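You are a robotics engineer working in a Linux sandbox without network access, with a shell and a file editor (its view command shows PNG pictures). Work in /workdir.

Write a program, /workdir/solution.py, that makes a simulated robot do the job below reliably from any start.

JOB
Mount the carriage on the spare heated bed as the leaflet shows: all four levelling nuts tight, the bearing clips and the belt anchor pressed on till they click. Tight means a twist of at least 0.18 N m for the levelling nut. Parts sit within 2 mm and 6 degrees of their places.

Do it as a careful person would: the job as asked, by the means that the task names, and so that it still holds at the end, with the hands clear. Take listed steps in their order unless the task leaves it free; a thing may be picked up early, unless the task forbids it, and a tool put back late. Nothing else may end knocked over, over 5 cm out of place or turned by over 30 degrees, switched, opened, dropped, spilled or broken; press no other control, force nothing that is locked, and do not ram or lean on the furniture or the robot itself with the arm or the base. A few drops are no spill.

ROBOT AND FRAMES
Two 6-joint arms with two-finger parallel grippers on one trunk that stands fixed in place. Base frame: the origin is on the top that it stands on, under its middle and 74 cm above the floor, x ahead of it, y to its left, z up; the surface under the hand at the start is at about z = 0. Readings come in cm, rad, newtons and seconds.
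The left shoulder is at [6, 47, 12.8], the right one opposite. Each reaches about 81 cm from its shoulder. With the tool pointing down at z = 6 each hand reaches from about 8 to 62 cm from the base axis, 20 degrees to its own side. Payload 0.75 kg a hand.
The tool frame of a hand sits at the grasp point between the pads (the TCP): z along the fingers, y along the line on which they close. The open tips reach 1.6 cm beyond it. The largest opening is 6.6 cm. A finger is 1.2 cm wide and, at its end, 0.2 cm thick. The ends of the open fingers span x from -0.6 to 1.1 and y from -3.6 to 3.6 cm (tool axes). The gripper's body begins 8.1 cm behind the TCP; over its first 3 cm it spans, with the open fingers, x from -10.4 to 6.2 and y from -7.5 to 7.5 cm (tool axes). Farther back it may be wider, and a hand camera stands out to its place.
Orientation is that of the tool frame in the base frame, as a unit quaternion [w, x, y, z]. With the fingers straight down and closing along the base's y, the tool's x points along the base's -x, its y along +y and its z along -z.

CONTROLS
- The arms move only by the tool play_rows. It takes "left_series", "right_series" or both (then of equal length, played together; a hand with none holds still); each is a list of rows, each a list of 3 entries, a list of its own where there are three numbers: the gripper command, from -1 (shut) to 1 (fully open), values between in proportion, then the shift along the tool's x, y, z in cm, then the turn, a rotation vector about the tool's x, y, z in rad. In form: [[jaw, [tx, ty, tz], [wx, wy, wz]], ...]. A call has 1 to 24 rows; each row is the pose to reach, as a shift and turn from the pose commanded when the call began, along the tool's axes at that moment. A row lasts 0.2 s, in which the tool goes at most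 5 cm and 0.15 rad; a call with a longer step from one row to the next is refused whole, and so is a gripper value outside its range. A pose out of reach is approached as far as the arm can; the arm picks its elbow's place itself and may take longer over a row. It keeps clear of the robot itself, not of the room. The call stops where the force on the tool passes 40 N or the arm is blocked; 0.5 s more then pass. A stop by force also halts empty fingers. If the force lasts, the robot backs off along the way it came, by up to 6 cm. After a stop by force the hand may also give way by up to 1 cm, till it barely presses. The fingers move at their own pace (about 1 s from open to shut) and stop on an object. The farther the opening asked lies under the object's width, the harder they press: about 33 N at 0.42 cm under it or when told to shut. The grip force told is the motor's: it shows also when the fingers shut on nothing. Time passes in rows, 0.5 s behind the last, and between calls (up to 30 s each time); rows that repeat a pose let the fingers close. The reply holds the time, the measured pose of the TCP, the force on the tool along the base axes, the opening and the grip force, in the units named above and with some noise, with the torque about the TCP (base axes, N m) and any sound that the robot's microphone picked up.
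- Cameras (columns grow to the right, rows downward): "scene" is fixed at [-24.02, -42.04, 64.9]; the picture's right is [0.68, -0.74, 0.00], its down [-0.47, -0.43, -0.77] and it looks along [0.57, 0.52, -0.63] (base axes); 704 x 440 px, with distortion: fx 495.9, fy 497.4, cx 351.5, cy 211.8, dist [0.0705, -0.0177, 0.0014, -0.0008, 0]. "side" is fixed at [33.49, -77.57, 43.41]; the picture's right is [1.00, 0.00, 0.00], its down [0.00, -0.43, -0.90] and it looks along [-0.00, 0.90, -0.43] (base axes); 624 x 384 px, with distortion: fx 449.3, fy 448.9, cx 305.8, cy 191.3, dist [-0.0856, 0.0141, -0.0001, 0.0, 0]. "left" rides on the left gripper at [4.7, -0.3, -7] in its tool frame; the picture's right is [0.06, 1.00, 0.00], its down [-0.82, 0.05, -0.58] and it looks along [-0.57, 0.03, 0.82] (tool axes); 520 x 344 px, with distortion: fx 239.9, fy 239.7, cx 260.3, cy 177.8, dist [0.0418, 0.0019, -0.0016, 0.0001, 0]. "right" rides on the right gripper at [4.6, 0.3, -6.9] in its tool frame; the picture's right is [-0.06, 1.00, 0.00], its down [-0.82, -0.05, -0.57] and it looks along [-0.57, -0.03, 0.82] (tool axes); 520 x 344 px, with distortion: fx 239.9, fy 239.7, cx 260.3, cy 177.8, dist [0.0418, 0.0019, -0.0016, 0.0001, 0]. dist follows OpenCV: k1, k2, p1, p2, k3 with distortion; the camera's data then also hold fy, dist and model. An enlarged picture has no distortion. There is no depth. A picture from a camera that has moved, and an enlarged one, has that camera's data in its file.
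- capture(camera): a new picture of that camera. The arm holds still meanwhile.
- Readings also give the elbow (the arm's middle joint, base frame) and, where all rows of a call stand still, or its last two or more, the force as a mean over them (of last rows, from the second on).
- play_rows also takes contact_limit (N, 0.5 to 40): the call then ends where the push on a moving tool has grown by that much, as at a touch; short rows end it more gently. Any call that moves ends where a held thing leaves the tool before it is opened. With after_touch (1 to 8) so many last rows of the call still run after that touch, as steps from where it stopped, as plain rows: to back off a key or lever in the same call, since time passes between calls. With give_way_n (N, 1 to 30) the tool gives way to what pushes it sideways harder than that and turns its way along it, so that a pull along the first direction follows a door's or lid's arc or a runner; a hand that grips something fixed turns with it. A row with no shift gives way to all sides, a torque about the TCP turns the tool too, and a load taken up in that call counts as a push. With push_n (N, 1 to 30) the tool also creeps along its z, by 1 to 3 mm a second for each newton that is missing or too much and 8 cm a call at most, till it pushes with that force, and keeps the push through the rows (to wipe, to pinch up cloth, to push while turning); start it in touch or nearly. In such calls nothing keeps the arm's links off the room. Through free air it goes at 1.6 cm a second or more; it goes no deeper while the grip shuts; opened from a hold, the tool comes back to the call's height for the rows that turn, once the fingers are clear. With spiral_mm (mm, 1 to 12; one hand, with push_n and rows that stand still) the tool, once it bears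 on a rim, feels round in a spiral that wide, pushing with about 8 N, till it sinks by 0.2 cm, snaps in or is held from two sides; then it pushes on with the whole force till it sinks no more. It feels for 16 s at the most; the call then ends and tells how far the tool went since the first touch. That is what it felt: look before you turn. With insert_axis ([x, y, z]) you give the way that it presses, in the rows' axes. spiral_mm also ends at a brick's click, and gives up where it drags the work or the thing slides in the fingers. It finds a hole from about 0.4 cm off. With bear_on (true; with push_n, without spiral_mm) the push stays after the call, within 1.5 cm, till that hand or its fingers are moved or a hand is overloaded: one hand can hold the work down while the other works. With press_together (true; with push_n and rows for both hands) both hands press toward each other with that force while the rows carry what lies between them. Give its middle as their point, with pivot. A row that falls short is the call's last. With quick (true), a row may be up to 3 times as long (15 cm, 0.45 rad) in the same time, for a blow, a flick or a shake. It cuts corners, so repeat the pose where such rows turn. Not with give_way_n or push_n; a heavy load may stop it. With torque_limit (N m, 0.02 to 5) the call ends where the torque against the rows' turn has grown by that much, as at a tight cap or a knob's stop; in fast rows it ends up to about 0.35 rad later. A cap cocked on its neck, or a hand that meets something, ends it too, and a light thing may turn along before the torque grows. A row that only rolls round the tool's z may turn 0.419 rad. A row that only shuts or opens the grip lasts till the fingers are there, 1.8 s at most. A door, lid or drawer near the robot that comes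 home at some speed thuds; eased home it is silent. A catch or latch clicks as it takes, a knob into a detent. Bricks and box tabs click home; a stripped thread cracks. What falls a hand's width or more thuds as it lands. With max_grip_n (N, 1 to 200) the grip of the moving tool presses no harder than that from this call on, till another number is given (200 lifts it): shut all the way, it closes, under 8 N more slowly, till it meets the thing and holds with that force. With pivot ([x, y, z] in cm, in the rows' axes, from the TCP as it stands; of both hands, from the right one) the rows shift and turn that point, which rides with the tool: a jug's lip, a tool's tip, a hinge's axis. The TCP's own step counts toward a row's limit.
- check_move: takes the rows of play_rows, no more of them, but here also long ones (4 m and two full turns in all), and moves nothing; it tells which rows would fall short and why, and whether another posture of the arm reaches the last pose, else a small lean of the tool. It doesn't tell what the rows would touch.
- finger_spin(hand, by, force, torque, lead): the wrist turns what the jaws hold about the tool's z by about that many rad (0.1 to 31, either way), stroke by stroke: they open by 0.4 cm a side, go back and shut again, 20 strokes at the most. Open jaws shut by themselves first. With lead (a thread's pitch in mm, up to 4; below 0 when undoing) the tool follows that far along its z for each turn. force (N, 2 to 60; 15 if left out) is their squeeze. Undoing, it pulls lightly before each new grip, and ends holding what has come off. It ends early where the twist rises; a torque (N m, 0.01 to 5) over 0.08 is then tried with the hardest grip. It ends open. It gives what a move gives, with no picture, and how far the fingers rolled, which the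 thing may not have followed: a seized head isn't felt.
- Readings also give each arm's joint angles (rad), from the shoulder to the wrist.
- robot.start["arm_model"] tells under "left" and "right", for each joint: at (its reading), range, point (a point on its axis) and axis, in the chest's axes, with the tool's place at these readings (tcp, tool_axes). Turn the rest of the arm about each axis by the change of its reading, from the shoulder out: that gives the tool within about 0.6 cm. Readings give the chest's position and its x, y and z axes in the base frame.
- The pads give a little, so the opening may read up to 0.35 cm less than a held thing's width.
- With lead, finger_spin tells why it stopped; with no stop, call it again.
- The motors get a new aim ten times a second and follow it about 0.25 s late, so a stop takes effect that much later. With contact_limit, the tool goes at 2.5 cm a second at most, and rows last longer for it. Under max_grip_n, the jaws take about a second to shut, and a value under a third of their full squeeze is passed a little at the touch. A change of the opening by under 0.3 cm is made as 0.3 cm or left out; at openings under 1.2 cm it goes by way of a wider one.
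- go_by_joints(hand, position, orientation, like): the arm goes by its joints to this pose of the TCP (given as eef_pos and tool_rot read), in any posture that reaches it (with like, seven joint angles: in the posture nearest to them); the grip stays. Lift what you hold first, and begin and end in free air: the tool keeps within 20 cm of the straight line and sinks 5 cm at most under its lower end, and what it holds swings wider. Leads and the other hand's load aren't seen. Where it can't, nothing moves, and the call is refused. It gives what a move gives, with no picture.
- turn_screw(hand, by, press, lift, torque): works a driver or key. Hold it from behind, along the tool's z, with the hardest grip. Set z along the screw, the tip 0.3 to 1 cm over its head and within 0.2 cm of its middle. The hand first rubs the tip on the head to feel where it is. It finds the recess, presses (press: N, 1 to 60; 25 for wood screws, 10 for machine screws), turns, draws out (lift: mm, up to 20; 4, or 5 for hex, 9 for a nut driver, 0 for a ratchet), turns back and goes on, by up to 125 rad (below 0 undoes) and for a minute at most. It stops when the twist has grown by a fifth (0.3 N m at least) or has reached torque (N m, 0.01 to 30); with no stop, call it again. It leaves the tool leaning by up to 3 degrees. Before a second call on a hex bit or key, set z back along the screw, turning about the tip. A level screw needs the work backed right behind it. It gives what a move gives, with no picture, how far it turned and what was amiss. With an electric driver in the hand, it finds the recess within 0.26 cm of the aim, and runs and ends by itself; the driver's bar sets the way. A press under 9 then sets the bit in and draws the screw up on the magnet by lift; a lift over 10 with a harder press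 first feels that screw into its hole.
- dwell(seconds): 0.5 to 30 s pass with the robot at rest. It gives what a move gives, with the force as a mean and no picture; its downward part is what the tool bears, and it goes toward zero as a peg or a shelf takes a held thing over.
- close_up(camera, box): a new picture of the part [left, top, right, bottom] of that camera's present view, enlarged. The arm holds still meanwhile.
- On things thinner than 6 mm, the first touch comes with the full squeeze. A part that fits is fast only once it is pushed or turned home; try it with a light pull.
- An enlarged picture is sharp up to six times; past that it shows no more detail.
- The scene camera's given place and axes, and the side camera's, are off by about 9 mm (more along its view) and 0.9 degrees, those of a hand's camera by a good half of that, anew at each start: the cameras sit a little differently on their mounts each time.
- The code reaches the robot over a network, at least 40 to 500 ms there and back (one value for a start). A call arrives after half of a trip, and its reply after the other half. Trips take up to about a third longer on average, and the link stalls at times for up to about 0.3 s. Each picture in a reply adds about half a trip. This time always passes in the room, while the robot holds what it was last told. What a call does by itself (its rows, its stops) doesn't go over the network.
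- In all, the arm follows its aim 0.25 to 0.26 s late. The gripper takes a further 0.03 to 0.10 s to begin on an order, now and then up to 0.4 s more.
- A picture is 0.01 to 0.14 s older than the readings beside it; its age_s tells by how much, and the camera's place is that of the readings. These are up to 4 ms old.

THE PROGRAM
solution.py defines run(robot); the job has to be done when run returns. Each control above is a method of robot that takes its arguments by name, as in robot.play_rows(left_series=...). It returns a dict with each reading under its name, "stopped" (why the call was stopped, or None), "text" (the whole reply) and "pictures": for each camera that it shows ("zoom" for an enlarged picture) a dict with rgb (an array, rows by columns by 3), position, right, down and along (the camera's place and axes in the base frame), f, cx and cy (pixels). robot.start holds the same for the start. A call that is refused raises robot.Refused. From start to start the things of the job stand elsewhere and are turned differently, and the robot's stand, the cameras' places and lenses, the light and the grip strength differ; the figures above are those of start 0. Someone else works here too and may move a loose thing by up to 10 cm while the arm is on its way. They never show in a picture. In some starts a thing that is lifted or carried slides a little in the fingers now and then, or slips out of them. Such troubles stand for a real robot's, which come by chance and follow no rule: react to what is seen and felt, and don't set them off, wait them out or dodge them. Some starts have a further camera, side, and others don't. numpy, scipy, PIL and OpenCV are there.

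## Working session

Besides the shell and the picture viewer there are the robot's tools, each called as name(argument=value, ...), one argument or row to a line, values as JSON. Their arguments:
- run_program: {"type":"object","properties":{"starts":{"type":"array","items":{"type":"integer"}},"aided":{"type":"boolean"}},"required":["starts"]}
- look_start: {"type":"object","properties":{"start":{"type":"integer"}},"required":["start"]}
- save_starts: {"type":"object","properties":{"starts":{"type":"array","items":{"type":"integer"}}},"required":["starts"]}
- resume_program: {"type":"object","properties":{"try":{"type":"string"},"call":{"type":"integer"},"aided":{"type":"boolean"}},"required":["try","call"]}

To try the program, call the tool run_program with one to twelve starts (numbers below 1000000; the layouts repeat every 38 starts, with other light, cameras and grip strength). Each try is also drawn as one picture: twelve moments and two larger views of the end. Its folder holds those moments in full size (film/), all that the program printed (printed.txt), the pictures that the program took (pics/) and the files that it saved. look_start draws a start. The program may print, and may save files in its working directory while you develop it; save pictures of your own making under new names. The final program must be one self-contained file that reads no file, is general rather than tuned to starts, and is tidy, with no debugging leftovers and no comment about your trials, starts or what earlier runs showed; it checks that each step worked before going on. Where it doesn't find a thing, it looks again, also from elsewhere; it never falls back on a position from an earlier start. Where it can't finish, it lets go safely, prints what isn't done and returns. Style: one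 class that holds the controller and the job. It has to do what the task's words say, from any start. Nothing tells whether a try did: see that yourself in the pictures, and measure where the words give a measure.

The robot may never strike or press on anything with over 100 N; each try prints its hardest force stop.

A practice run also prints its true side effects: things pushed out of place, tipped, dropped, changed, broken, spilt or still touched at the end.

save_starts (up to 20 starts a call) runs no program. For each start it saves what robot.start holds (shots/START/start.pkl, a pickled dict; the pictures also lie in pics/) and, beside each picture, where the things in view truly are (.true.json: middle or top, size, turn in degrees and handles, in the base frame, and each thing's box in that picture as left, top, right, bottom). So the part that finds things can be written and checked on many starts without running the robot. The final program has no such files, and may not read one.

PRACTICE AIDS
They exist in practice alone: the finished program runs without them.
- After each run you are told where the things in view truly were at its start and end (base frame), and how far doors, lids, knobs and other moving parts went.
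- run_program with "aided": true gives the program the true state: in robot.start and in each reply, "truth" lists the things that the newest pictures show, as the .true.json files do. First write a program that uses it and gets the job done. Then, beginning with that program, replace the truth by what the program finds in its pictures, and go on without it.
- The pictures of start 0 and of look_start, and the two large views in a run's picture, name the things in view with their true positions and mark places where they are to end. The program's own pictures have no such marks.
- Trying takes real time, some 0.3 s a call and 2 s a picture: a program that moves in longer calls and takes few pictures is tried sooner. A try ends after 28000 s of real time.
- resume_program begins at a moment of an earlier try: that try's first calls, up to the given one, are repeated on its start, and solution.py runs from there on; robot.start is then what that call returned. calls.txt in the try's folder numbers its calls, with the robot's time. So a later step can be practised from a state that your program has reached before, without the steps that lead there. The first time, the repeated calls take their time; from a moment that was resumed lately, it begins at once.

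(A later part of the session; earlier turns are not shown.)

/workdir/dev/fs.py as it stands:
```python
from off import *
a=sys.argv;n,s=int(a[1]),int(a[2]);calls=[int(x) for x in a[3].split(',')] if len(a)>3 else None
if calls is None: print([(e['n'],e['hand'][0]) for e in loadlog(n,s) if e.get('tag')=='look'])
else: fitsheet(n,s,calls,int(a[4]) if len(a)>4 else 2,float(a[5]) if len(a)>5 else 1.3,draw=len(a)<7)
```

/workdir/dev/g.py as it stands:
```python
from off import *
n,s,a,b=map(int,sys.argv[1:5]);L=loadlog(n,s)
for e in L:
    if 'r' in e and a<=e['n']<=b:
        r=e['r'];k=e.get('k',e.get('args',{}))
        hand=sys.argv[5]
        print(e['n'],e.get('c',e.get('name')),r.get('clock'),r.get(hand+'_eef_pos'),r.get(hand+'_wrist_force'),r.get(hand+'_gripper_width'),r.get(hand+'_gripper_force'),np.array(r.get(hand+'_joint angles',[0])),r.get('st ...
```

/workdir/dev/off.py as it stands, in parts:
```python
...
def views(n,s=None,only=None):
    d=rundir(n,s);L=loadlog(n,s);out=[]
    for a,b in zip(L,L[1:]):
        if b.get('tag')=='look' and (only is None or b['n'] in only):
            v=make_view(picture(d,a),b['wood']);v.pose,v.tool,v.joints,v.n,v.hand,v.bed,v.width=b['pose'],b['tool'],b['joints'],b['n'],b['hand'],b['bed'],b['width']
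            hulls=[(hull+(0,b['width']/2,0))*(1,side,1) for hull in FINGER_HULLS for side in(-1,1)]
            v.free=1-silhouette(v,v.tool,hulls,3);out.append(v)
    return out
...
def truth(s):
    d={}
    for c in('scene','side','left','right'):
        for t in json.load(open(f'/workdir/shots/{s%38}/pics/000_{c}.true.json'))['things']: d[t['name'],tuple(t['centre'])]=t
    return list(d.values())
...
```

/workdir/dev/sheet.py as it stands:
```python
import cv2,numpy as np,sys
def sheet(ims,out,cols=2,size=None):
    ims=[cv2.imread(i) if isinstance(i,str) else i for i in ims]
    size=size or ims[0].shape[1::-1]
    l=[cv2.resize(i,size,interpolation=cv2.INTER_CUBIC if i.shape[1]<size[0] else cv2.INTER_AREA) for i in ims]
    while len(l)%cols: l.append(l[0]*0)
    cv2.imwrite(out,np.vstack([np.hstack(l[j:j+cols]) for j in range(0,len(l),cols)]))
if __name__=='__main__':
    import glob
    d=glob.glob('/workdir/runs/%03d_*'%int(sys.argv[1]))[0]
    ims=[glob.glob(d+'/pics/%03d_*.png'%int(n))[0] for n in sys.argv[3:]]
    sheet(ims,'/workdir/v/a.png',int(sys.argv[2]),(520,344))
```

```bash
cd /workdir; cat src/f_handle.py
```

```text
    # ---- choosing grips

    def blocks(self, besides=None):
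        """What stands on the table, as frames with their half sides, corner radii and heights."""
        out = [(self.bed, (12.4, 9.9), 0, 0.3)] + [(self.bed @ shift(x, y), (0, 0), 0.9, STUD_HEIGHT) for x, y in STUDS]
        for frame, parts in ((np.eye(4), self.parts), (self.bed, self.mounted)):
            out += [(frame @ part.pose, *block) for part in parts if part is not besides for block in part.rest.blocks]
        return out

    @staticmethod
    def grips(name, rest, direct):
        """Ways to hold a part, each with the tool's pose in the part's frame.

        A direct grip is for fitting the part, or for righting it if it has tipped over. Any other just moves it.
        """
        kind, skews, grips = KINDS[name], SKEWS[:1], []
        spins, leans, height = range(0, 360, 15) if rest.round else kind.spins, kind.leans, kind.height
        if not direct:
            spins = spins if rest.round else (rest.side, (rest.side + 180) % 360) if rest.righted else (0, 90, 180, 270)
            skews = SKEWS[:1] if name == "nut" else SKEWS[:3] if rest.round else SKEWS
            leans, height = LEANS, max(0.3, rest.size[2] - 1.15)
        elif rest.righted:
            skews, spins, leans, height = SKEWS[::3], (rest.side,), (RIGHTING_LEAN,), rest.size[2] / 2 - 0.5
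        for (turned, tipped), lean, spin in product(skews, leans, spins):
            tips = shift(z=height + 0.5 * abs(np.sin(lean * DEG)) + abs(tipped) / 60) @ turn(Z, spin * DEG)
            skew = tips @ turn(Z, turned * DEG) @ turn(X, tipped * DEG) @ inv(tips)
            grips.append(Record(tool=skew @ tips @ turn(Y, lean * DEG) @ DOWN @ shift(-kind.pad, 0, -TIP[2]), skew=skew,
                                width=rest.size[0 if spin % 180 == 90 else 1], style=(lean, 0 if rest.round else spin),
                                height=height, deeper=0.15 if direct else height - 0.1,
                                cost=abs(lean) / 10 + (spin not in kind.spins) * (not rest.round) + abs(turned) / 4 + abs(tipped) / 4))
        return grips

    def seat_grips(self, hand, kind, seat):
        """The fitting grips with which a hand can bring a part to a seat."""
        grips, costs = self.grips(kind, CARRIAGE if kind == "carriage" else RESTS[kind][0], True), {}
        for grip in grips:
            if grip.style not in costs:
                place = self.best_turn(hand, kind, inv(grip.tool), self.bed @ seat)
                steady = place is not None and self.solve(hand, place @ grip.tool)[2] > STEADY_ELBOW
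                costs[grip.style] = self.effort(hand, place @ grip.tool) if steady else np.inf
            grip.cost += costs[grip.style]
        return [grip for grip in grips if np.isfinite(grip.cost)]

    def reaches(self, hand, tool, opening, blocks=()):
        """Whether a hand can come down to a pose with room to spare."""
        above = shift(z=4) @ tool
        return (self.solve(hand, tool) is not None and self.solve(hand, above) is not None
                and self.clearance(tool, opening, blocks) > 0.2 and self.clearance(above, opening) > 0.2)

    def effort(self, hand, tool):
        """Prefers a wrist near the middle of its range and an arm that isn't stretched."""
        joints = self.solve(hand, tool)
        if joints is None:
            return np.inf
        return 0.2 * abs(joints[5]) + 0.5 * abs(joints[3]) + 5 * max(0, STEADY_ELBOW + 0.15 - joints[2])

    def failures_at(self, part):
        return [failure for failure in self.failures if length(failure.place - part.pose[:2, 3]) < 2.5]

    def best_grip(self, hand, part, grips, blocks=None):
        """Of some grips, the one that is easiest where the part lies, or None."""
        blocks = self.blocks(part) if blocks is None else blocks
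        near = [block for block in blocks if length(block[0][:2, 3] - part.pose[:2, 3]) < 14 + max(block[1])]
        best, failed = None, [(failure.hand, failure.style) for failure in self.failures_at(part)]
        for grip in grips:
            tool, opening = part.pose @ grip.tool, grip.width + JAW_GAP
            if (best is None or grip.cost < best.cost) and self.reaches(hand, tool, opening, near):
                cost = grip.cost + self.effort(hand, tool) + 2 * max(0, 0.7 - self.clearance(tool, opening, near))
                cost += 2 * len(failed) + 3 * failed.count((hand, grip.style))
                if best is None or cost < best.cost:
                    best = Record(**{**vars(grip), "cost": cost})
        return best

    def best_turn(self, hand, kind, offset, place):
        """Of the equal ways to set a held part at a place, an easy one in which the camera faces the work, or None."""
        def cost(way):
            tool = way @ inv(offset)
            return self.effort(hand, tool) + 0.07 * tool[:2, 0] @ (self.bed[:2, 3] - place[:2, 3])

        ways = [place @ turn(Z, angle) for angle in KINDS[kind].turns]
        ways = [way for way in ways if self.reaches(hand, way @ shift(z=max(0, KINDS[kind].entry - 2)) @ inv(offset), 4)
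                and np.isfinite(cost(way))]
        return min(ways, key=cost, default=None)

    # ---- picking up

    def set_jaws(self, hand, opening):
        arm = self.arms[hand]
        arm.opening = opening
        self.send(hand, [arm.command] * 2)

    def refit(self, view, part):
        """Fits a loose part closely in a picture. Tells whether it is there."""
        if part.kind == "carriage":
            fit = track_shape(view, part.rest.body, part.pose, (1, 1, 0.4, 0.08, 0.08, 0.1), (14, 10, 6, 4, 3, 2))
            found = fit.score > KINDS[part.kind].score and fit.count > 70
            part.pose = fit.pose if found else part.pose
            return found
        if part.kind == "bearing":
            starts = [Record(rest=rest, pose=find_bearing(view, part.pose, rest.round)) for rest in RESTS["bearing"]]
        else:
            starts = [guess for border in patches(view, part.kind) for guess in guesses(view, border, part.kind, part.pose[2, 3])
                      if length(guess.pose[:2, 3] - part.pose[:2, 3]) < 2] + [Record(rest=part.rest, pose=part.pose)]
        fits = [(track_part(view, part.kind, start.rest.body, start.pose, (0.5, 0.5, 0.07, 0.004, 0.004, 0.3), (10, 6, 3, 2)), start.rest)
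                for start in starts if start.pose is not None]
        fit, rest = max(fits, key=lambda found: found[0].count * found[0].score, default=(None, None))
        if fit is None or fit.score < KINDS[part.kind].score + 0.05 * bool(rest.righted) or fit.count < 20:
            return False
        angle = 0 if rest.round else heading(fit.pose)
        if rest is part.rest and not rest.round and np.cos(angle - heading(part.pose)) < 0:
            angle += np.pi
        part.rest, part.pose = rest, shift(*fit.pose[:3, 3]) @ turn(Z, angle)
        return True

    def pick(self, hand, part, grips):
        """Takes a loose part with one of some grips, looking at it twice on the way. Tells whether the hand holds it."""
        def find_again():
            if self.refit(self.look(hand, part.pose[:3, 3], 1 if rest is CARRIAGE else 2.5), part):
                self.say('found', part.kind, part.pose[:3, 3], part.rest.size) if part.rest.righted or rest.righted else 0
                return part.rest is rest
            self.look_for(hand, part)
            return False

        arm, rest, grip = self.arms[hand], part.rest, self.best_grip(hand, part, grips)
        arm.opening = min(FULL_OPENING, grip.width + JAW_GAP)
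        self.travel(hand, shift(z=4) @ part.pose @ grip.tool)
        grip = find_again() and self.best_grip(hand, part, grips)
        if not grip:
            return False
        tool = part.pose @ grip.tool
        arm.opening = min(FULL_OPENING, grip.width + JAW_GAP)
        if length(untwist(inv(self.tool(hand)) @ tool)[3:]) > 0.5:
            self.swing(hand, self.raised(hand, shift(z=4) @ tool, 0))
        self.line(hand, shift(z=rest.size[2] - grip.height + 0.7) @ tool)
        return (find_again() and self.reaches(hand, part.pose @ grip.tool, arm.opening)
                and self.grasp(hand, part, grip, self.blocks(part)))

    def grasp(self, hand, part, grip, blocks=()):
        """Comes down on a part among some blocks, shuts the jaws and lifts. Tells whether the hand holds it."""
        arm, tips = self.arms[hand], part.pose @ grip.tool @ shift(*TIP)
        self.hover(hand, part.pose @ grip.tool, 0.8)
        self.trim(hand, shift(*TIP), tips, 0.12, 0.03)
        self.level_tips(hand, tips[2, 3] - grip.deeper, tips[2, 3] + 0.22)
        astray = apply(self.tool(hand), TIP) - tips[:3, 3]
        if (length(astray[:2]) > 0.55 or not -grip.deeper - 0.15 < astray[2] < 0.37
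                or self.clearance(self.tool(hand), arm.opening, blocks) < 0):
            self.say('ASTRAY', astray, self.clearance(self.tool(hand), arm.opening, blocks))
            self.lift(hand, 4, blocks)
            return False
        offset = inv(self.tool(hand)) @ part.pose @ grip.skew
        if part.kind != "spacer":
            # A hard part is touched lightly first, so that it doesn't jump.
            self.set_jaws(hand, grip.width - 0.15)
        self.set_jaws(hand, 0)
        if abs(self.width(hand) - grip.width) > 0.45:
            self.say('missed', self.width(hand), grip.width)
            self.let_go(hand, blocks)
            return False
        self.forget(part)
        arm.held = Record(kind=part.kind, rest=part.rest, width=self.width(hand), grip=grip, origin=part.pose,
                          offset=shift(y=-offset[1, 3]) @ offset)
        self.say('picked', part.kind, part.pose[:3, 3], offset[:3, 3], self.width(hand), hand, grip.style, untwist(grip.skew)[3:] * 57, astray)
        self.lift(hand, 3, blocks)
        return True

    def lift(self, hand, height, blocks=()):
        """Lifts the hand, drawing it away from a block that it is close to."""
        tool, width = self.tool(hand), self.width(hand)
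        x, y = max(product((0, -1, 1), repeat=2),
                   key=lambda way: min(self.clearance(shift(*way, 1) @ tool, width, blocks), 1.2) - 0.1 * length(way))
        self.line(hand, shift(x, y, height) @ tool, speed=2 * height)

    def let_go(self, hand, blocks=()):
        self.arms[hand].held = None
        self.set_jaws(hand, self.width(hand) + 1)
        self.lift(hand, 4, blocks)

    def free_spots(self):
        """Places on the bare table with room round them, those between the two arms first."""
        bare = cv2.erode(self.bare.astype(np.uint8), np.ones((5, 5)))
        spots = np.array([(x, y, 0) for x in range(12, 50, 2) for y in range(-24, 40, 2) if bare[x + 90, y + 90]])
        for frame, half, radius, _ in self.blocks():
            spots = spots[beside(apply(inv(frame), spots), half) > radius + 4]
        return spots[np.argsort(length(spots - (18, 0, 0)))]

    def best_spot(self, hand, offset, takers):
        """Where a hand can put down a part, if possible so that one of the takers' grips gets it from there."""
        options, blocks = [], self.blocks()
        for spot, angle in product(self.free_spots()[:100], np.arange(0, 360, 30) * DEG):
            part = Record(pose=shift(*spot) @ turn(Z, angle))
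            if self.reaches(hand, part.pose @ inv(offset), 4.5, blocks):
                grips = [self.best_grip(taker, part, grips) for taker, grips in takers.items()]
                cost = min((grip.cost for grip in grips if grip), default=50)
                options.append((cost + self.effort(hand, part.pose @ inv(offset)), part.pose))
            if sum(cost < 50 or not takers for cost, _ in options) > 15:
                break
        return min(options, key=lambda option: option[0], default=(0, self.arms[hand].held.origin))[1]

    def carry_level(self, hand, start, goal):
        """Takes the carriage between its stand and the bed, turning it only over the bed, where its corners have room."""
        offset, (x, y) = self.arms[hand].held.offset, self.bed[:2, 3]
        if self.tool("right")[1, 3] > -42:
            self.park("right")
        ends = []
        for end in (start, goal):
            stops = [end[:2, 3], (x, end[1, 3]), (x, y)] if abs(end[1, 3] - y) > 5 else [(x, y)]
            ends.append([shift(*stop, self.bed[2, 3] + 7.5) @ turn(Z, heading(end)) @ inv(offset) for stop in stops])
        for tool in ends[0]:
            self.line(hand, tool)
        self.swing(hand, self.raised(hand, ends[1][-1], 0))
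        for tool in ends[1][-2::-1]:
            self.line(hand, tool)
        self.line(hand, goal @ inv(offset), speed=6)

    def put_down(self, hand, takers):
        """Sets the held part down: the carriage on its stand, any other where one of the takers' grips can get it."""
        held = self.arms[hand].held
        for _ in range(4):
            if held.rest is CARRIAGE:
                place = held.origin
                self.carry_level(hand, self.tool(hand) @ held.offset, shift(z=2) @ place)
            else:
                place = self.best_spot(hand, held.offset, takers)
                self.travel(hand, shift(z=3) @ place @ inv(held.offset))
            self.hover(hand, place @ inv(held.offset), 0.7)
            if self.feel_down(hand, held.offset, place[2, 3] - 0.2) < 0.7:
                break
            self.say('NO ROOM', place[:3, 3])
            self.bare[tuple(np.searchsorted(GRID, place[:2, 3]))] = False
        self.relax(hand)
        landed = self.tool(hand) @ held.offset
        self.parts.append(Record(kind=held.kind, rest=held.rest, range=0,
                                 pose=shift(*landed[:2, 3], place[2, 3]) @ turn(Z, heading(landed))))
        self.let_go(hand)

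    def fetch(self, kind, seat):
        """Gets a part into a hand that can bring it to a seat, by way of the table if need be. Gives that hand."""
        def direct(hand, rest):
            return self.grips(kind, rest, True) if rest.righted else fitting[hand]

        def moving(hand, rest):
            return [] if rest is CARRIAGE else self.grips(kind, rest, False)

        def easiest(grips_of, failures):
            options = [(self.best_grip(hand, part, grips_of(hand, part.rest)), hand, part, grips_of)
                       for hand, part in product(SIDE, self.loose(kind)) if len(self.failures_at(part)) <= failures]
            return min((option for option in options if option[0]), key=lambda option: option[0].cost + (option[1] == "left"), default=None)

        fitting = {hand: self.seat_grips(hand, kind, seat) for hand in SIDE}
        for _ in range(18):
            option = easiest(direct, 0) or easiest(moving, 2) or easiest(direct, 3)
            if option is None:
                self.say('SEARCH', kind)
                self.failures = []
                if kind == "carriage":
                    self.find_carriage()
                else:
                    self.take_stock([view for hand in SIDE for view in self.survey(hand)])
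                continue
            grip, hand, part, grips_of = option
            attempt = Record(place=part.pose[:2, 3], hand=hand, style=grip.style)
            if not self.pick(hand, part, grips_of(hand, part.rest)):
                self.failures.append(attempt)
                continue
            self.failures, held = [], self.arms[hand].held
            if grips_of is direct:
                if not held.rest.righted:
                    return hand
                held.offset, held.rest = held.offset @ held.rest.frame @ inv(held.rest.righted.frame), held.rest.righted
            self.put_down(hand, {taker: direct(taker, held.rest) for taker in SIDE})
        raise RuntimeError(f"no {kind} could be picked up")

    # ---- guiding a part home

    def see_held(self, hand, view):
        """Measures how the held part sits in the fingers, where it may have slid down, and hides it in the picture."""
        def merit(fit):
            change = untwist(inv(prior) @ fit.pose)
            return fit.score - 0.1 * length(change[:3]) - 1.7 * length(change[3:5])

        held = self.arms[hand].held
        prior = view.tool @ held.offset
        starts = [(0, 0.03, (14, 8, 4, 2))] + [(slid, 0.01, (6, 3, 2)) for slid in (0, 0.25, 0.5, 0.8)]
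        fit = max((track_part(view, held.kind, held.rest.body, shift(z=-slid) @ prior, (0.15, 0.15, 0.1, tip, tip, 0.05), reaches)
                   for slid, tip, reaches in starts), key=merit)
        if fit.score > KINDS[held.kind].score:
            held.offset = inv(view.tool) @ fit.pose
        view.free = view.free & ~silhouette(view, view.tool @ held.offset, held.rest.hulls, 4)
        return fit

    def work_shape(self, kind):
        """What guides a kind of part to its seat, before all else that is mounted so far, in the bed's frame."""
        guides, backdrop = list(SOLIDS["bed"]), list(SOLIDS["nest"])
        if kind in ("bearing", "clip", "anchor"):
            guides, backdrop = [], guides + backdrop
        for part in self.mounted:
            solids = [solid for solid in moved(part.pose, part.rest.solids) if solid[2] not in ("hole", "wood")]
            guiding = part.kind == "spacer" if kind == "carriage" else part.kind == "carriage"
            (guides if guiding else backdrop).extend(solids)
        return shape(guides, backdrop)

    def gauge(self, hand, work, zooms=(1, 2.5)):
        """Sees the held part and the work in the same pictures. Gives the work's pose as this hand sees it."""
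        held = self.arms[hand].held
        prior, spread = self.bed, np.array((0.2, 0.2, 0.02, 0.002, 0.002, 0.006) if held.kind == "spacer" else (0.3, 0.3, 0.2, 0.01, 0.01, 0.01))
        for zoom in (1,) if held.rest is CARRIAGE else zooms:
            view = self.look(hand, (self.tool(hand) @ held.offset)[:3, 3], zoom)
            seen = self.see_held(hand, view)
            fit = track_shape(view, self.work_shape(held.kind), prior, spread, (10, 6, 3, 2), work)
            self.say('gauge %.2f %.2f/%d' % (seen.score, fit.score, fit.count), untwist(inv(self.bed) @ fit.pose) * [1, 1, 1, 57, 57, 57], held.offset[:3, 3], held.offset[2, :2] * 57)
            if fit.score > 0.5:
                work, prior, spread = fit.pose, fit.pose, spread / 10
        return work
```

```bash
cd /workdir; cat src/g_place.py; cat dev/off.py; cat dev/trailer.py
```

```text
    def engage(self, hand, seat):
        """Brings the held part into its seat, pressing it on if it snaps. Gives the seat's pose, or None if it won't go in."""
        held = self.arms[hand].held
        kind, clicks = KINDS[held.kind], self.clicks
        place = self.best_turn(hand, held.kind, held.offset, self.bed @ seat)
        if place is None:
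            return None
        seat, level = inv(self.bed) @ place, kind.entry
        if held.rest is CARRIAGE:
            self.carry_level(hand, self.tool(hand) @ held.offset, place @ shift(z=level + 2))
        else:
            self.travel(hand, place @ shift(z=level + 2.2) @ inv(held.offset))
        work = self.gauge(hand, self.bed, (1,))
        self.hover(hand, work @ seat @ shift(z=level) @ inv(held.offset), 0.8)
        # The odds of where the seat truly is, as seen from where the pictures put it. Each miss lowers them there.
        offsets = np.array(list(product(np.arange(-0.4, 0.41, 0.02), repeat=2)))
        bias = CLIP_BIAS * (held.kind == "clip") * inv(held.offset)[:2, 0]
        odds = (1 + (length(offsets + bias) / 0.12) ** 2) ** -1.5
        for _ in range(14):
            work = self.gauge(hand, work)
            place = work @ seat @ shift(*offsets[odds.argmax()])
            self.trim(hand, held.offset, place @ shift(z=level), 0.04, 0.1 if held.rest.round else 0.005)
            height = self.feel_down(hand, held.offset, place[2, 3] + kind.inside - 0.12) + kind.inside - 0.12
            self.say('stop %.2f' % height, offsets[odds.argmax()], self.tool(hand)[:3, :3].T @ ((self.tool(hand) @ held.offset)[:3, 3] - (work @ seat)[:3, 3]))
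            if height < kind.inside and (not kind.snaps or self.snap_on(hand, clicks)):
                return work @ seat
            landed = (inv(work @ seat) @ self.tool(hand) @ held.offset)[:2, 3]
            play = kind.play[::-1] if height > kind.entry + 0.1 else kind.play
            odds *= 1 - 0.8 * np.exp(-length((offsets - landed) / play) ** 2)
            level = np.clip(height, kind.entry - 0.15, kind.entry + 0.3)
            self.sink(hand, min(height - level, 0) - 0.55)
            self.relax(hand)
        self.line(hand, shift(z=3) @ self.tool(hand), speed=6)
        return None

    def snap_on(self, hand, clicks):
        """Presses the held part harder and harder. Tells whether more than so many clicks have been heard by then."""
        for force in (10, 16, 22, 27, 31, 34):
            if self.clicks == clicks:
                self.press(hand, force)
                self.say('press', force, (self.tool(hand) @ self.arms[hand].held.offset)[:3, 3], self.state[hand + '_wrist_force'], self.clicks - clicks)
        self.relax(hand)
        return self.clicks > clicks

    def level_tips(self, hand, low, high):
        """Brings the open fingertips between two heights."""
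        for _ in range(6):
            height = apply(self.tool(hand), TIP)[2]
            if low < height < high:
                return
            if height > high:
                self.feel_down(hand, shift(*TIP), high - 0.15, 0.15)
            else:
                self.sink(hand, height - min(high, low + 0.4))
            self.relax(hand)

    def grip_nut(self, hand, nut, place):
        """Takes a new hold of a nut on its stud, with the wrist wound back. Gives the nut's pose, or None."""
        for _ in range(6):
            self.set_jaws(hand, NUT_OPENING)
            plate = self.bed[2, 3] + PLATE_HEIGHT + (0.3 if self.joints(hand)[2] > STEADY_ELBOW else 0.7)
            self.level_tips(hand, plate, plate + 4)
            if abs(self.joints(hand)[5] - SIDE[hand] * ROLL) > 0.05:
                self.roll(hand, -ROLL)
            seen = self.sight(self.look(hand, place[:3, 3], 2), nut, place)
            if seen is None:
                continue
            place = shift(*seen[:3, 3])
            goal = shift(*seen[:2, 3], seen[2, 3] + 0.4) @ turn(Z, heading(self.tool(hand))) @ turn(X, np.pi)
            self.trim(hand, shift(0.28, 0, TIP[2]), goal, 0.1, 0.1)
            self.level_tips(hand, seen[2, 3] + 0.25, seen[2, 3] + 0.6)
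            self.set_jaws(hand, 0)
            self.say('  grip', (inv(self.tool(hand)) @ place)[:3, 3], self.width(hand))
            if 3 < self.width(hand) < 3.5 and 0.17 < apply(self.tool(hand), TIP)[2] - seen[2, 3] < 0.68:
                return place
        return None

    def tighten(self, hand):
        """Turns a gripped nut on in small steps, up to TWIST. Gives the greatest twist that it has taken."""
        twists = []
        for angle in np.arange(0.12, 1.3, 0.12):
            self.roll(hand, angle - ROLL, 0.07)
            torque = self.send(hand, [self.arms[hand].command] * 4)[hand + "_wrist_torque"][2]
            lag = abs(self.joints(hand)[5] - self.arms[hand].command[5])
            twists.append((torque + WRIST_STIFFNESS * lag) / 2 - WRIST_FRICTION)
            if twists[-1] > TWIST or twists[-1] < max(twists) - 0.2 or self.width(hand) < 3.1:
                break
        self.say('tighten', np.array(twists), torque, lag, self.width(hand))
        return max(twists)

    def screw_down(self, nut):
        """Turns a nut down its stud, stroke by stroke, with the hand that is less stretched there. Tells whether it is tight."""
        place = self.bed @ nut.pose @ shift(z=0.4)
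        grips = [grip for grip in self.grips("nut", nut.rest, True) if grip.style[0] == 0]
        options = [(hand, self.solve(hand, place @ grip.tool), place @ grip.tool) for hand, grip in product(SIDE, grips)]
        hand, _, tool = max((option for option in options if option[1] is not None),
                            key=lambda option: option[1][2] + SIDE[option[0]] * option[1][5] / 10)
        self.arms[hand].opening = NUT_OPENING
        self.travel(hand, shift(z=2.5) @ tool)
        self.hover(hand, tool, 1.2)
        seated, twist = False, 0
        for _ in range(20):
            place = self.grip_nut(hand, nut, place)
            if place is None:
                break
            if seated:
                twist = self.tighten(hand)
                if twist > TWIST:
                    break
                seated = twist > 0.1
            else:
                reply = self.roll(hand, ROLL, torque_limit=0.12)
                seated = "torque" in (reply["stopped"] or "")
                self.say('stroke', seated, (inv(self.tool(hand)) @ place)[:3, 3], self.joints(hand)[5].round(2), self.width(hand), reply[hand + '_wrist_torque'])
        self.let_go(hand)
        return twist > TWIST

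    def sight(self, view, part, place):
        """Where a picture shows a part that should be on the work at about a place, or None."""
        others = [solid for other in self.mounted if other is not part for solid in moved(inv(part.pose) @ other.pose, other.rest.solids)]
        body = shape(part.rest.solids, others + moved(inv(part.pose), SOLIDS["bed"]))
        # A bearing that has caught on a stop of its cradle shows that by its slant.
        turns = (0.15, 0.001, 0.01) if part.kind == "bearing" else (0.03, 0.03, 0.03)
        fit = max((track_part(view, part.kind, body, place, (0.3, 0.3, 0.15, *turns), reaches)
                   for reaches in ((4, 3, 2), (14, 8, 4, 2))), key=lambda fit: fit.count)
        self.say('sight', part.kind, '%.2f/%d' % (fit.score, fit.count), untwist(inv(self.bed @ part.pose) @ fit.pose) * [1, 1, 1, 57, 57, 57])
        return fit.pose if fit.score > 0.7 * KINDS[part.kind].score and length(fit.pose[:3, 3] - place[:3, 3]) < 0.7 else None

    def misfit(self, hand, part):
        """The shift and turn of a part from its seat, from a picture that shows it and the work; None if it isn't there."""
        seat = self.bed @ part.pose
        for zoom in (1, 1, 1) if part.rest is CARRIAGE else (1.5, 2.5, 1):
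            view = self.look(hand, seat[:3, 3], zoom)
            around = Record(**{**vars(view), "free": view.free & ~silhouette(view, seat, part.rest.hulls, 8)})
            work = track_shape(around, self.work_shape(part.kind), self.bed, (0.3, 0.3, 0.15, 0.01, 0.01, 0.01), (10, 6, 3, 2))
            place = (work.pose if work.score > 0.5 else self.bed) @ part.pose
            seen = self.sight(view, part, place)
            if seen is not None:
                error = untwist(inv(place) @ seen)
                self.say('misfit', part.kind, '%.2f/%d' % (work.score, work.count), error * [1, 1, 1, 57, 57, 57])
                return error
            self.line(hand, shift(z=1) @ self.tool(hand) @ turn(Z, 0.3))
        return None

    def make_fast(self, hand, part):
        """Tells whether a part that has been let go sits as it should: a nut tight, and any other in its place."""
        if part.kind == "nut":
            return self.screw_down(part) or self.screw_down(part)
        if KINDS[part.kind].snaps:
            return True
        error = self.misfit(hand, part)
        return error is not None and (np.abs(error[:3]) < KINDS[part.kind].leeway).all() and tilt(twist(error)) < 3.3 * DEG

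    def fit_part(self, hand, seat):
        """Puts the held part in its seat. Tells whether it sits there; if not, it goes back on the table."""
        held = self.arms[hand].held
        place = self.engage(hand, seat)
        if place is not None:
            if held.kind in ("spacer", "carriage"):
                self.line(hand, place @ shift(z=0.5) @ inv(held.offset), speed=4)
            if held.kind in ("carriage", "nut"):
                self.feel_down(hand, held.offset, place[2, 3] - 0.3)
            self.relax(hand)
            self.let_go(hand)
            part = Record(kind=held.kind, rest=held.rest, pose=seat)
            if self.make_fast(hand, part):
                self.say('== fitted', held.kind)
                self.mounted.append(part)
                return True
            self.say('AMISS', held.kind)
            part.pose, held.grip.tool, held.grip.skew = place, inv(held.offset), np.eye(4)
            if held.kind == "nut" or not self.grasp(hand, part, held.grip):
                self.look_for(hand, part)
                return False
            self.arms[hand].held.origin = held.origin
        self.say('SET ASIDE', held.kind)
        self.put_down(hand, {})
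        return False

    # ---- the job

    def mount_part(self, kind, seat):
        for _ in range(6):
            try:
                if self.fit_part(self.fetch(kind, seat), seat):
                    return
            except InterruptedError as slip:
                self.say('SLIP', slip)
                hand = next(hand for hand, arm in self.arms.items() if arm.held)
                part = Record(kind=kind, pose=self.tool(hand) @ self.arms[hand].held.offset)
                self.let_go(hand)
                self.look_for(hand, part)
        raise RuntimeError(f"a {kind} could not be fitted")

    def prepare(self):
        """Calibrates both arms and finds the parts."""
        for hand in SIDE:
            self.resync(hand)
        self.park("right")
        self.find_bed()
        views = []
        for hand in SIDE:
            self.calibrate(hand)
            self.adjust()
            views += self.survey(hand)
            if hand == "left":
                self.find_carriage()
        self.take_stock(views)
        self.say(self.bed[:3, 3], [(p.kind[:2], *p.pose[:2, 3].round(1).tolist()) for p in self.parts])

    def clear_hands(self):
        """Sets down what the hands still hold, and takes them out of the way."""
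        for hand, arm in sorted(self.arms.items(), key=lambda item: self.tool(item[0])[2, 3]):
            try:
                if arm.held:
                    self.line(hand, shift(z=3) @ self.tool(hand), speed=6)
                    self.put_down(hand, {})
                elif self.width(hand) > arm.opening + 0.5:
                    self.let_go(hand)
                self.park(hand)
            except (InterruptedError, self.robot.Refused) as trouble:
                arm.held = None
                print(f"The {hand} hand could not be cleared: {trouble}")

    def work(self):
        """Does the whole job, or as much of it as can be done, and ends with the hands clear."""
        try:
            self.prepare()
            for kind, seats in STEPS.items():
                for seat in seats:
                    self.mount_part(kind, seat)
        except (RuntimeError, ValueError, self.robot.Refused) as trouble:
            self.say(traceback.format_exc())
            missing = {kind: len(seats) - sum(part.kind == kind for part in self.mounted) for kind, seats in STEPS.items()}
            print(f"Not done: {trouble}. Still to be mounted:", {kind: count for kind, count in missing.items() if count})
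        self.clear_hands()
import sys,os,glob,pickle,json; os.chdir('/workdir'); sys.path.insert(0,'/workdir/dev')
from job import *
from sheet import sheet
np.set_printoptions(precision=2,suppress=True,linewidth=200)
def rundir(n,s=None): return glob.glob('/workdir/runs/%03d_start%s*'%(n,'' if s is None else s))[0] if s is None else '/workdir/runs/%03d_start%d'%(n,s)
def loadlog(n,s=None):
    d=rundir(n,s);L=pickle.load(open(d+'/log.pkl','rb'));F=sorted([f for f in glob.glob(d+'/pics/*.png') if not os.path.basename(f).startswith('000')],key=lambda f:int(os.path.basename(f).split('_')[0]))
    E=[e for e in L if e.get('r',{}).get('pictures')]
    for e,f in zip(E[::-1],F[::-1]): e['file']=f
    return L
def picture(d,e):
    (c,p),=e['r']['pictures'].items();p=dict(p);p['rgb']=cv2.imread(e['file'])[...,::-1];return p
def views(n,s=None,only=None):
    d=rundir(n,s);L=loadlog(n,s);out=[]
    for a,b in zip(L,L[1:]):
        if b.get('tag')=='look' and (only is None or b['n'] in only):
            v=make_view(picture(d,a),b['wood']);v.pose,v.tool,v.joints,v.n,v.hand,v.bed,v.width=b['pose'],b['tool'],b['joints'],b['n'],b['hand'],b['bed'],b['width']
            hulls=[(hull+(0,b['width']/2,0))*(1,side,1) for hull in FINGER_HULLS for side in(-1,1)]
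            v.free=1-silhouette(v,v.tool,hulls,3);out.append(v)
    return out
def show(v,k=1,mask=True):
    im=cv2.resize(v.image[...,::-1],None,fx=k,fy=k,interpolation=cv2.INTER_CUBIC).clip(0,255);im=(255*(im/255.)**.8).astype(np.uint8)
    if mask: cv2.drawContours(im,cv2.findContours(cv2.resize(v.free,None,fx=k,fy=k,interpolation=0),1,1)[0],-1,(255,255,0),1)
    return im
def dots(im,v,fit,k):
    if fit.count:
        r=edge_errors(v,fit.pose,fit.edges)
        for p,e in zip(project(v,fit.pose,fit.edges.points),r): cv2.circle(im,tuple(np.round(((p+.5)*k-.5)*16).astype(int)),16,(0,255,0) if abs(e)<max(1,v.focal[0]/500) else (255,0,255),-1,cv2.LINE_AA,4)
def hueim(v):
    hue_mask(v,'wood');c=np.array([(90,130,170),(120,0,255),(0,0,130),(0,255,255),(0,130,255),(255,0,0),(230,230,230),(0,0,0)],np.uint8)
    return c[v.hues]*v.free[...,None]
def truth(s):
    d={}
    for c in('scene','side','left','right'):
        for t in json.load(open(f'/workdir/shots/{s%38}/pics/000_{c}.true.json'))['things']: d[t['name'],tuple(t['centre'])]=t
    return list(d.values())
def fitsheet(n,s,calls,cols=2,k=1.5,out='/workdir/v/a.png',draw=True):
    L=loadlog(n,s);ims=[]
    for v in views(n,s,calls):
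        im=show(v,k,False)
        for e in L:
            if draw and e.get('tag')=='fit' and e['view']==v.n: dots(im,v,Record(**e),k)
        cv2.putText(im,'%d '%v.n+' '.join('%.2f/%d'%(e['score'],e['count']) for e in L if e.get('tag')=='fit' and e['view']==v.n)[:70],(5,20),0,.6,(255,255,255),2)
        ims.append(im)
    sheet(ims,out,cols)
def wire(im,v,frame,solids,k,col=(0,255,0)):
    for base,way,m in solids:
        for ring in (base,base+way):
            P=np.concatenate([np.linspace(a,b,6) for a,b in zip(ring,np.roll(ring,-1,0))])
            cv2.polylines(im,[np.round(((project(v,frame,P)+.5)*k-.5)*16).astype(np.int32)],True,col,1,cv2.LINE_AA,4)
def mock(bed,V=None):
    j=Assembler.__new__(Assembler);j.say=print;j.bed=bed;j.parts=[];j.mounted=[];j.far_edge=np.full(len(GRID),bed[0,3]+18)
    j.arms={h:Record(errors=np.zeros(len(ARM_SPREAD)),command=None,opening=6.6,held=None,fingers=None,sightings=[]) for h in SIDE}
    if V: j.take_stock(V)
    return j


import sys; sys.path.insert(0,'/workdir/dev')
import harness, copy, traceback
np.set_printoptions(precision=2,suppress=True,linewidth=200)
RESUME=None
class Dev(Assembler):
    def say(self,*a):
        with open('dev.txt','a') as f: print('[%d %.0fs]'%(self.robot.n,self.state['clock']),*a,file=f)
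    def look(self,hand,*a,**k):
        v=super().look(hand,*a,**k);v.n=self.robot.n
        self.robot.note('look',hand=hand,pose=v.pose,tool=v.tool,joints=v.joints,width=self.width(hand),wood=v.wood,bed=self.bed);return v
    def follow(self,hand,path,**k):
        q0=self.joints(hand);c0=self.arms[hand].command.copy();r=super().follow(hand,path,**k);h=self.arms[hand].held
        self.robot.note('follow',hand=hand,q0=q0,c0=c0,path=np.array(path),q=self.joints(hand),c=self.arms[hand].command.copy(),held=h and h.kind)
        return r
    def call(self,control,**k):
        r=super().call(control,**k)
        x={k:v for k,v in r.items() if v and not k.startswith(('left_','right_','chest','pictures','truth','text','clock','stopped in','stops so','hardest')) and 'joints allow' not in k}
        if x and 'torque grew' not in str(x): self.say('NOTE',control,str(x)[:250])
        return r
    def snapshot(self,name):
        pickle_state={k:v for k,v in vars(self).items() if k not in('robot','state')}
        harness.pickle.dump((self.robot.n,pickle_state),open('snap_%s.pkl'%name,'wb'))
    def restore(self,path):
        n,st=harness.pickle.load(open(path,'rb'));vars(self).update(st)
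        for p in self.parts+self.mounted+[a.held for a in self.arms.values()]:
            if p is not None and p.kind=='carriage': p.rest=CARRIAGE
            if p is not None and p.kind in RESTS: p.rest=min(RESTS[p.kind],key=lambda r:np.abs(r.frame[:3,:3]-p.rest.frame[:3,:3]).sum())
        self.robot.n=n
_ts=track_shape
def track_shape(view,body,*a,**k):
    f=_ts(view,body,*a,**k)
    JOB.robot.note('fit',view=getattr(view,'n',None),pose=f.pose,score=f.score,count=f.count,edges=getattr(f,'edges',None));return f
def run(robot):
    global JOB
    robot=harness.Logged(robot)
    if RESUME: JOB=job=Dev.__new__(Dev);job.robot=robot;job.state=robot.start;job.restore(RESUME)
    else: JOB=job=Dev(robot)
    try: experiment(job)
    except Exception: traceback.print_exc(file=sys.stdout)
    finally:
        robot.save();print('press',job.state.get('hardest press of base, trunk or arm so far'),'stops',job.state.get('stops so far'))
```

```bash
cd /workdir/dev; cat > t27.py <<'E'
from off import *
for t in truth(27): print(t['name'],t['centre'])
V=views(43,27)
print([ (v.n,v.hand) for v in V[:45]])
E
python t27.py; ls ../runs/043_start27 | head -20; python g.py 43 127 648 684 right
```

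```text
bed carriage [38.9, 36.0, 1.9]
silicone spacer [14.6, -22.4, 0.9]
linear bearing [19.8, 13.0, 0.7]
silicone spacer [57.5, -16.5, 0.9]
linear bearing [23.5, -26.9, 0.7]
silicone spacer [21.1, 3.6, 0.9]
linear bearing [41.2, -20.3, 0.7]
silicone spacer [42.7, -13.5, 0.9]
linear bearing [13.1, 3.4, 0.7]
levelling nut [12.3, 8.3, 0.5]
levelling nut [55.6, -11.5, 0.5]
levelling nut [30.9, -24.1, 0.5]
levelling nut [49.8, -7.1, 0.5]
bearing clip [20.2, -19.2, 1.0]
bearing clip [37.1, -32.4, 1.0]
bearing clip [58.8, -20.9, 1.0]
[(5, 'left'), (7, 'left'), (8, 'left'), (10, 'left'), (12, 'left'), (14, 'left'), (19, 'left'), (21, 'left'), (23, 'left'), (25, 'left'), (27, 'left'), (29, 'left'), (31, 'left'), (33, 'left'), (37, 'left'), (39, 'left'), (43, 'left'), (46, 'right'), (47, 'right'), (49, 'right'), (51, 'right'), (53, 'right'), (58, 'right'), (60, 'right'), (62, 'right'), (64, 'right'), (67, 'right'), (69, 'right'), (71, 'right'), (73, 'right'), (75, 'right'), (78, 'right'), (80, 'right'), (93, 'right'), (96, 'right'), (97, 'right'), (110, 'right'), (114, 'right'), (116, 'right'), (143, 'left'), (145, 'left'), (157, 'left'), (160, 'left'), (161, 'left'), (173, 'left')]
calls.txt
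dev.txt
film
film.png
log.pkl
pics
printed.txt
solution.py
648 play_rows 1027.9 [27.07, -1.66, 5.65] [2.9, 2.6, 0.5] 3.26 32.5 [ 1.16  0.54  0.    1.37 -0.07  1.17  2.7 ] None None
649 play_rows 1029.1 [26.94, -1.61, 5.63] [0.8, 1.0, -0.1] 4.96 0.0 [ 1.16  0.54  0.    1.37 -0.07  1.17  2.7 ] None None
650 play_rows 1032.7 [26.83, -1.64, 5.59] [-1.2, -1.6, 0.3] 4.96 0.0 [ 1.16  0.54  0.    1.37 -0.07  1.17 -2.7 ] None None
651 close_up None None None None None [0] None None
652 play_rows 1035.0 [26.89, -1.66, 5.27] [-1.5, -4.7, 0.7] 4.96 0.0 [ 1.16  0.55  0.    1.37 -0.07  1.17 -2.7 ] None None
653 play_rows 1036.1 [26.9, -1.66, 5.27] [0.0, 1.0, -0.7] 4.96 0.0 [ 1.16  0.55  0.    1.37 -0.07  1.17 -2.7 ] None None
654 play_rows 1037.5 [26.87, -1.65, 5.27] [0.6, 3.4, -0.1] 3.26 32.5 [ 1.16  0.55  0.    1.37 -0.07  1.17 -2.7 ] None None
655 play_rows 1042.7 [27.11, -1.73, 5.31] [0.3, -1.2, -0.1] 3.23 33.0 [ 1.16  0.55  0.    1.37 -0.07  1.17  2.7 ] None None
656 play_rows 1043.9 [26.98, -1.66, 5.33] [0.0, 0.4, 0.1] 5.03 0.0 [ 1.16  0.55  0.    1.37 -0.07  1.17  2.7 ] None None
657 play_rows 1047.5 [26.97, -1.63, 5.33] [2.5, 3.3, 0.8] 5.03 0.1 [ 1.16  0.55  0.    1.37 -0.07  1.17 -2.7 ] None None
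658 close_up None None None None None [0] None None
659 play_rows 1049.7 [26.99, -1.56, 5.98] [0.7, 3.2, -1.2] 5.03 0.0 [ 1.16  0.53  0.    1.37 -0.07  1.17 -2.7 ] None None
660 play_rows 1050.9 [26.95, -1.55, 6.0] [-0.6, -3.3, -1.0] 5.03 0.0 [ 1.16  0.53  0.    1.37 -0.07  1.17 -2.7 ] None None
661 play_rows 1052.3 [26.95, -1.56, 6.02] [-0.1, -2.6, -0.2] 3.23 32.9 [ 1.16  0.53  0.    1.37 -0.07  1.17 -2.7 ] None None
662 play_rows 1057.8 [26.87, -1.54, 6.05] [0.8, 1.6, 1.9] 3.2 33.0 [ 1.17  0.53  0.    1.37 -0.07  1.18  2.69] None None
663 play_rows 1059.2 [26.89, -1.46, 6.06] [-0.3, -0.2, 0.1] 5.0 0.0 [ 1.17  0.53  0.    1.37 -0.07  1.17  2.7 ] None None
664 play_rows 1062.8 [26.99, -1.52, 6.07] [-0.2, 0.8, 0.7] 5.0 0.0 [ 1.16  0.53  0.    1.37 -0.07  1.17 -2.7 ] None None
665 close_up None None None None None [0] None None
666 play_rows 1065.0 [26.7, -1.49, 6.05] [0.1, 0.0, -0.7] 5.0 0.0 [ 1.16  0.53  0.    1.37 -0.06  1.17 -2.7 ] None None
667 play_rows 1066.4 [26.67, -1.46, 6.01] [-0.2, -0.3, 1.0] 5.0 0.0 [ 1.16  0.53  0.    1.37 -0.05  1.17 -2.71] None None
668 play_rows 1067.4 [26.66, -1.48, 5.8] [0.3, 0.0, 1.9] 5.0 0.0 [ 1.16  0.53  0.    1.37 -0.05  1.17 -2.71] None None
669 play_rows 1068.6 [26.66, -1.48, 5.79] [-1.8, -4.3, -1.9] 5.0 0.0 [ 1.17  0.53  0.    1.37 -0.06  1.17 -2.71] None None
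670 play_rows 1070.3 [26.64, -1.46, 5.81] [-1.3, -2.4, 0.1] 3.26 32.7 [ 1.17  0.53  0.    1.37 -0.06  1.17 -2.71] None None
671 play_rows 1075.9 [26.61, -1.46, 5.8] [-1.2, 1.0, 0.0] 3.23 32.9 [ 1.17  0.53  0.    1.37 -0.05  1.17  2.69] None None
672 play_rows 1077.1 [26.64, -1.47, 5.83] [-2.2, -4.3, -1.1] 5.03 0.0 [ 1.16  0.53  0.    1.37 -0.05  1.17  2.7 ] None None
673 play_rows 1080.8 [26.67, -1.48, 5.87] [-1.2, -2.5, -0.4] 5.03 0.1 [ 1.16  0.53  0.    1.37 -0.05  1.18 -2.69] None None
674 close_up None None None None None [0] None None
675 play_rows 1083.0 [26.53, -1.37, 5.72] [1.5, 3.2, 0.3] 5.03 0.0 [ 1.16  0.53  0.    1.38 -0.04  1.16 -2.7 ] None None
676 play_rows 1084.3 [26.45, -1.4, 5.7] [1.7, 5.1, 1.0] 5.03 0.1 [ 1.16  0.53  0.    1.38 -0.04  1.17 -2.7 ] None None
677 play_rows 1085.7 [26.32, -1.51, 5.73] [1.2, 1.7, 0.7] 3.26 32.6 [ 1.16  0.53  0.    1.38 -0.04  1.18 -2.7 ] None None
678 play_rows 1089.3 [26.23, -1.4, 5.78] [0.8, 4.2, -0.1] 3.26 33.1 [ 1.17  0.53  0.    1.37 -0.04  1.18  0.81] stopped in row 11 (right hand): the torque grew by the amount asked; the commanded pose is now the measured one None
679 go_by_joints 1090.1 [26.23, -1.38, 5.78] [1.4, 2.7, -0.4] 3.26 32.4 [ 1.17  0.53  0.    1.37 -0.04  1.18  0.8 ] None None
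680 play_rows 1091.2 [26.22, -1.38, 5.79] [0.4, 0.3, -0.3] 5.07 0.1 [ 1.17  0.53  0.    1.37 -0.04  1.18  0.81] None None
681 play_rows 1093.8 [26.2, -1.43, 5.8] [-1.1, -2.8, -0.9] 5.07 0.1 [ 1.17  0.53  0.    1.37 -0.04  1.18 -2.7 ] None None
682 close_up None None None None None [0] None None
683 play_rows 1095.6 [26.21, -1.41, 5.83] [-1.6, -1.6, -1.1] 5.07 0.1 [ 1.17  0.53  0.    1.37 -0.04  1.18 -2.7 ] None None
684 close_up None None None None None [0] None None
```

```bash
cd /workdir/dev; awk -F'[][ ]' '$2>=600 && $2<=720' ../runs/043_start127/dev.txt | grep -v trim | cut -c1-150
```

```text
[601 951s]   grip [0.3  0.01 1.9 ] 3.23
[602 956s] stroke False [ 0.21 -0.02  1.93] 2.69 3.2 [-0.1, -0.1, 0.04]
[605 961s] sight nut 0.82/282 [  0.02   0.03   0.42  -0.21   0.66 -89.2 ]
[611 970s]   grip [0.71 0.02 2.05] 3.26
[613 972s] stroke True [ 0.74 -0.05  2.03] -1.72 3.26 [-0.31, -0.01, 0.02]
[616 975s] sight nut 0.79/241 [ -0.07   0.04   0.37  -0.3    0.7  -89.2 ]
[618 979s]   grip [ 0.15 -0.    2.13] 3.23
[638 1004s] tighten [-0.01 -0.05 -0.01  0.04  0.03  0.02  0.    0.03  0.05 -0.04] -0.02 0.0040000000000000036 3.2
[641 1007s] sight nut 0.81/251 [ -0.06   0.03   0.37  -0.27   0.68 -89.2 ]
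[642 1009s]   grip [0.2  0.01 2.11] 3.26
[643 1016s] stroke False [ 0.16 -0.02  2.11] 2.7 3.23 [-0.05, -0.19, -0.02]
[646 1021s] sight nut 0.80/257 [ -0.07   0.03   0.32  -0.21   0.68 -89.2 ]
[647 1023s]   grip [ 0.29 -0.01  2.13] 3.26
[648 1028s] stroke False [ 0.22 -0.05  2.19] 2.7 3.26 [-0.12, -0.13, -0.01]
[651 1033s] sight nut 0.81/252 [ -0.03   0.03   0.25  -0.15   0.57 -89.2 ]
[654 1038s]   grip [ 0.3  -0.08  1.89] 3.26
[655 1043s] stroke False [ 0.35 -0.06  1.93] 2.7 3.23 [0.19, 0.19, 0.04]
[658 1048s] sight nut 0.76/256 [ -0.03  -0.07   0.76   1.37   1.95 -89.19]
[661 1052s]   grip [ 0.21 -0.    2.13] 3.23
[662 1058s] stroke False [0.11 0.24 2.16] 2.7 3.2 [-0.32, 0.17, 0.05]
[665 1063s] sight nut 0.84/258 [  0.08   0.22   0.71   2.12   1.09 -89.2 ]
[668 1067s]   feel -0.08 0.00 [26.79 -1.7 ] [0.3, 0.0, 1.9]
[670 1070s]   grip [0.25 0.04 1.98] 3.26
[671 1076s] stroke False [0.12 0.26 1.97] 2.69 3.23 [-0.24, 0.17, 0.05]
[674 1081s] sight nut 0.82/257 [  0.16   0.49   0.64   2.22   1.01 -89.2 ]
[677 1086s]   grip [0.39 0.01 1.98] 3.26
[679 1090s] stroke True [-0.4  -0.03  2.03] 0.8 3.26 [-0.13, 0.08, -0.1]
[682 1094s] sight nut 0.07/24 [  0.15   0.53   0.76  -0.48   0.   -89.2 ]
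[684 1096s] sight nut 0.09/30 [  0.09   0.57   0.65   0.82   0.36 -89.2 ]
[686 1097s] sight nut 0.09/29 [  0.14   0.52   0.8    0.     0.65 -89.2 ]
[688 1099s] sight nut 0.08/27 [  0.13   0.54   0.74  -0.48   0.93 -89.19]
[690 1101s] sight nut 0.09/28 [  0.15   0.49   0.82  -0.22   0.75 -89.2 ]
[692 1103s] sight nut 0.10/33 [  0.06   0.51   0.63  -0.07  -0.25 -89.2 ]
[700 1112s] sight nut 0.07/23 [-0.1  -0.06  0.43 -0.48  1.5   0.01]
[702 1114s] sight nut 0.07/22 [-0.13 -0.04  0.4   0.11  0.64 -0.  ]
[704 1116s] sight nut 0.09/27 [-0.02  0.08  0.38 -0.03  0.29 -0.  ]
[706 1118s] sight nut 0.08/24 [-0.09 -0.1   0.5  -0.2   1.01  0.  ]
[708 1119s] sight nut 0.08/26 [-0.11 -0.06  0.46 -0.29  1.17  0.  ]
[710 1121s] sight nut 0.08/25 [-0.1  -0.08  0.49  0.09  0.57 -0.  ]
[712 1125s] AMISS nut
```

```bash
cd /workdir/dev; python fs.py 43 127 644,651,658,665 2 1.5 x
```

```text
(no output)
```

```bash
cd /workdir/dev; python fs.py 43 127 646,651,658,665 2 1.3 x; ls -la ../v/a.png
```

```text
-rw-r--r-- 1 agent agent 1589080 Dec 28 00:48 ../v/a.png
```

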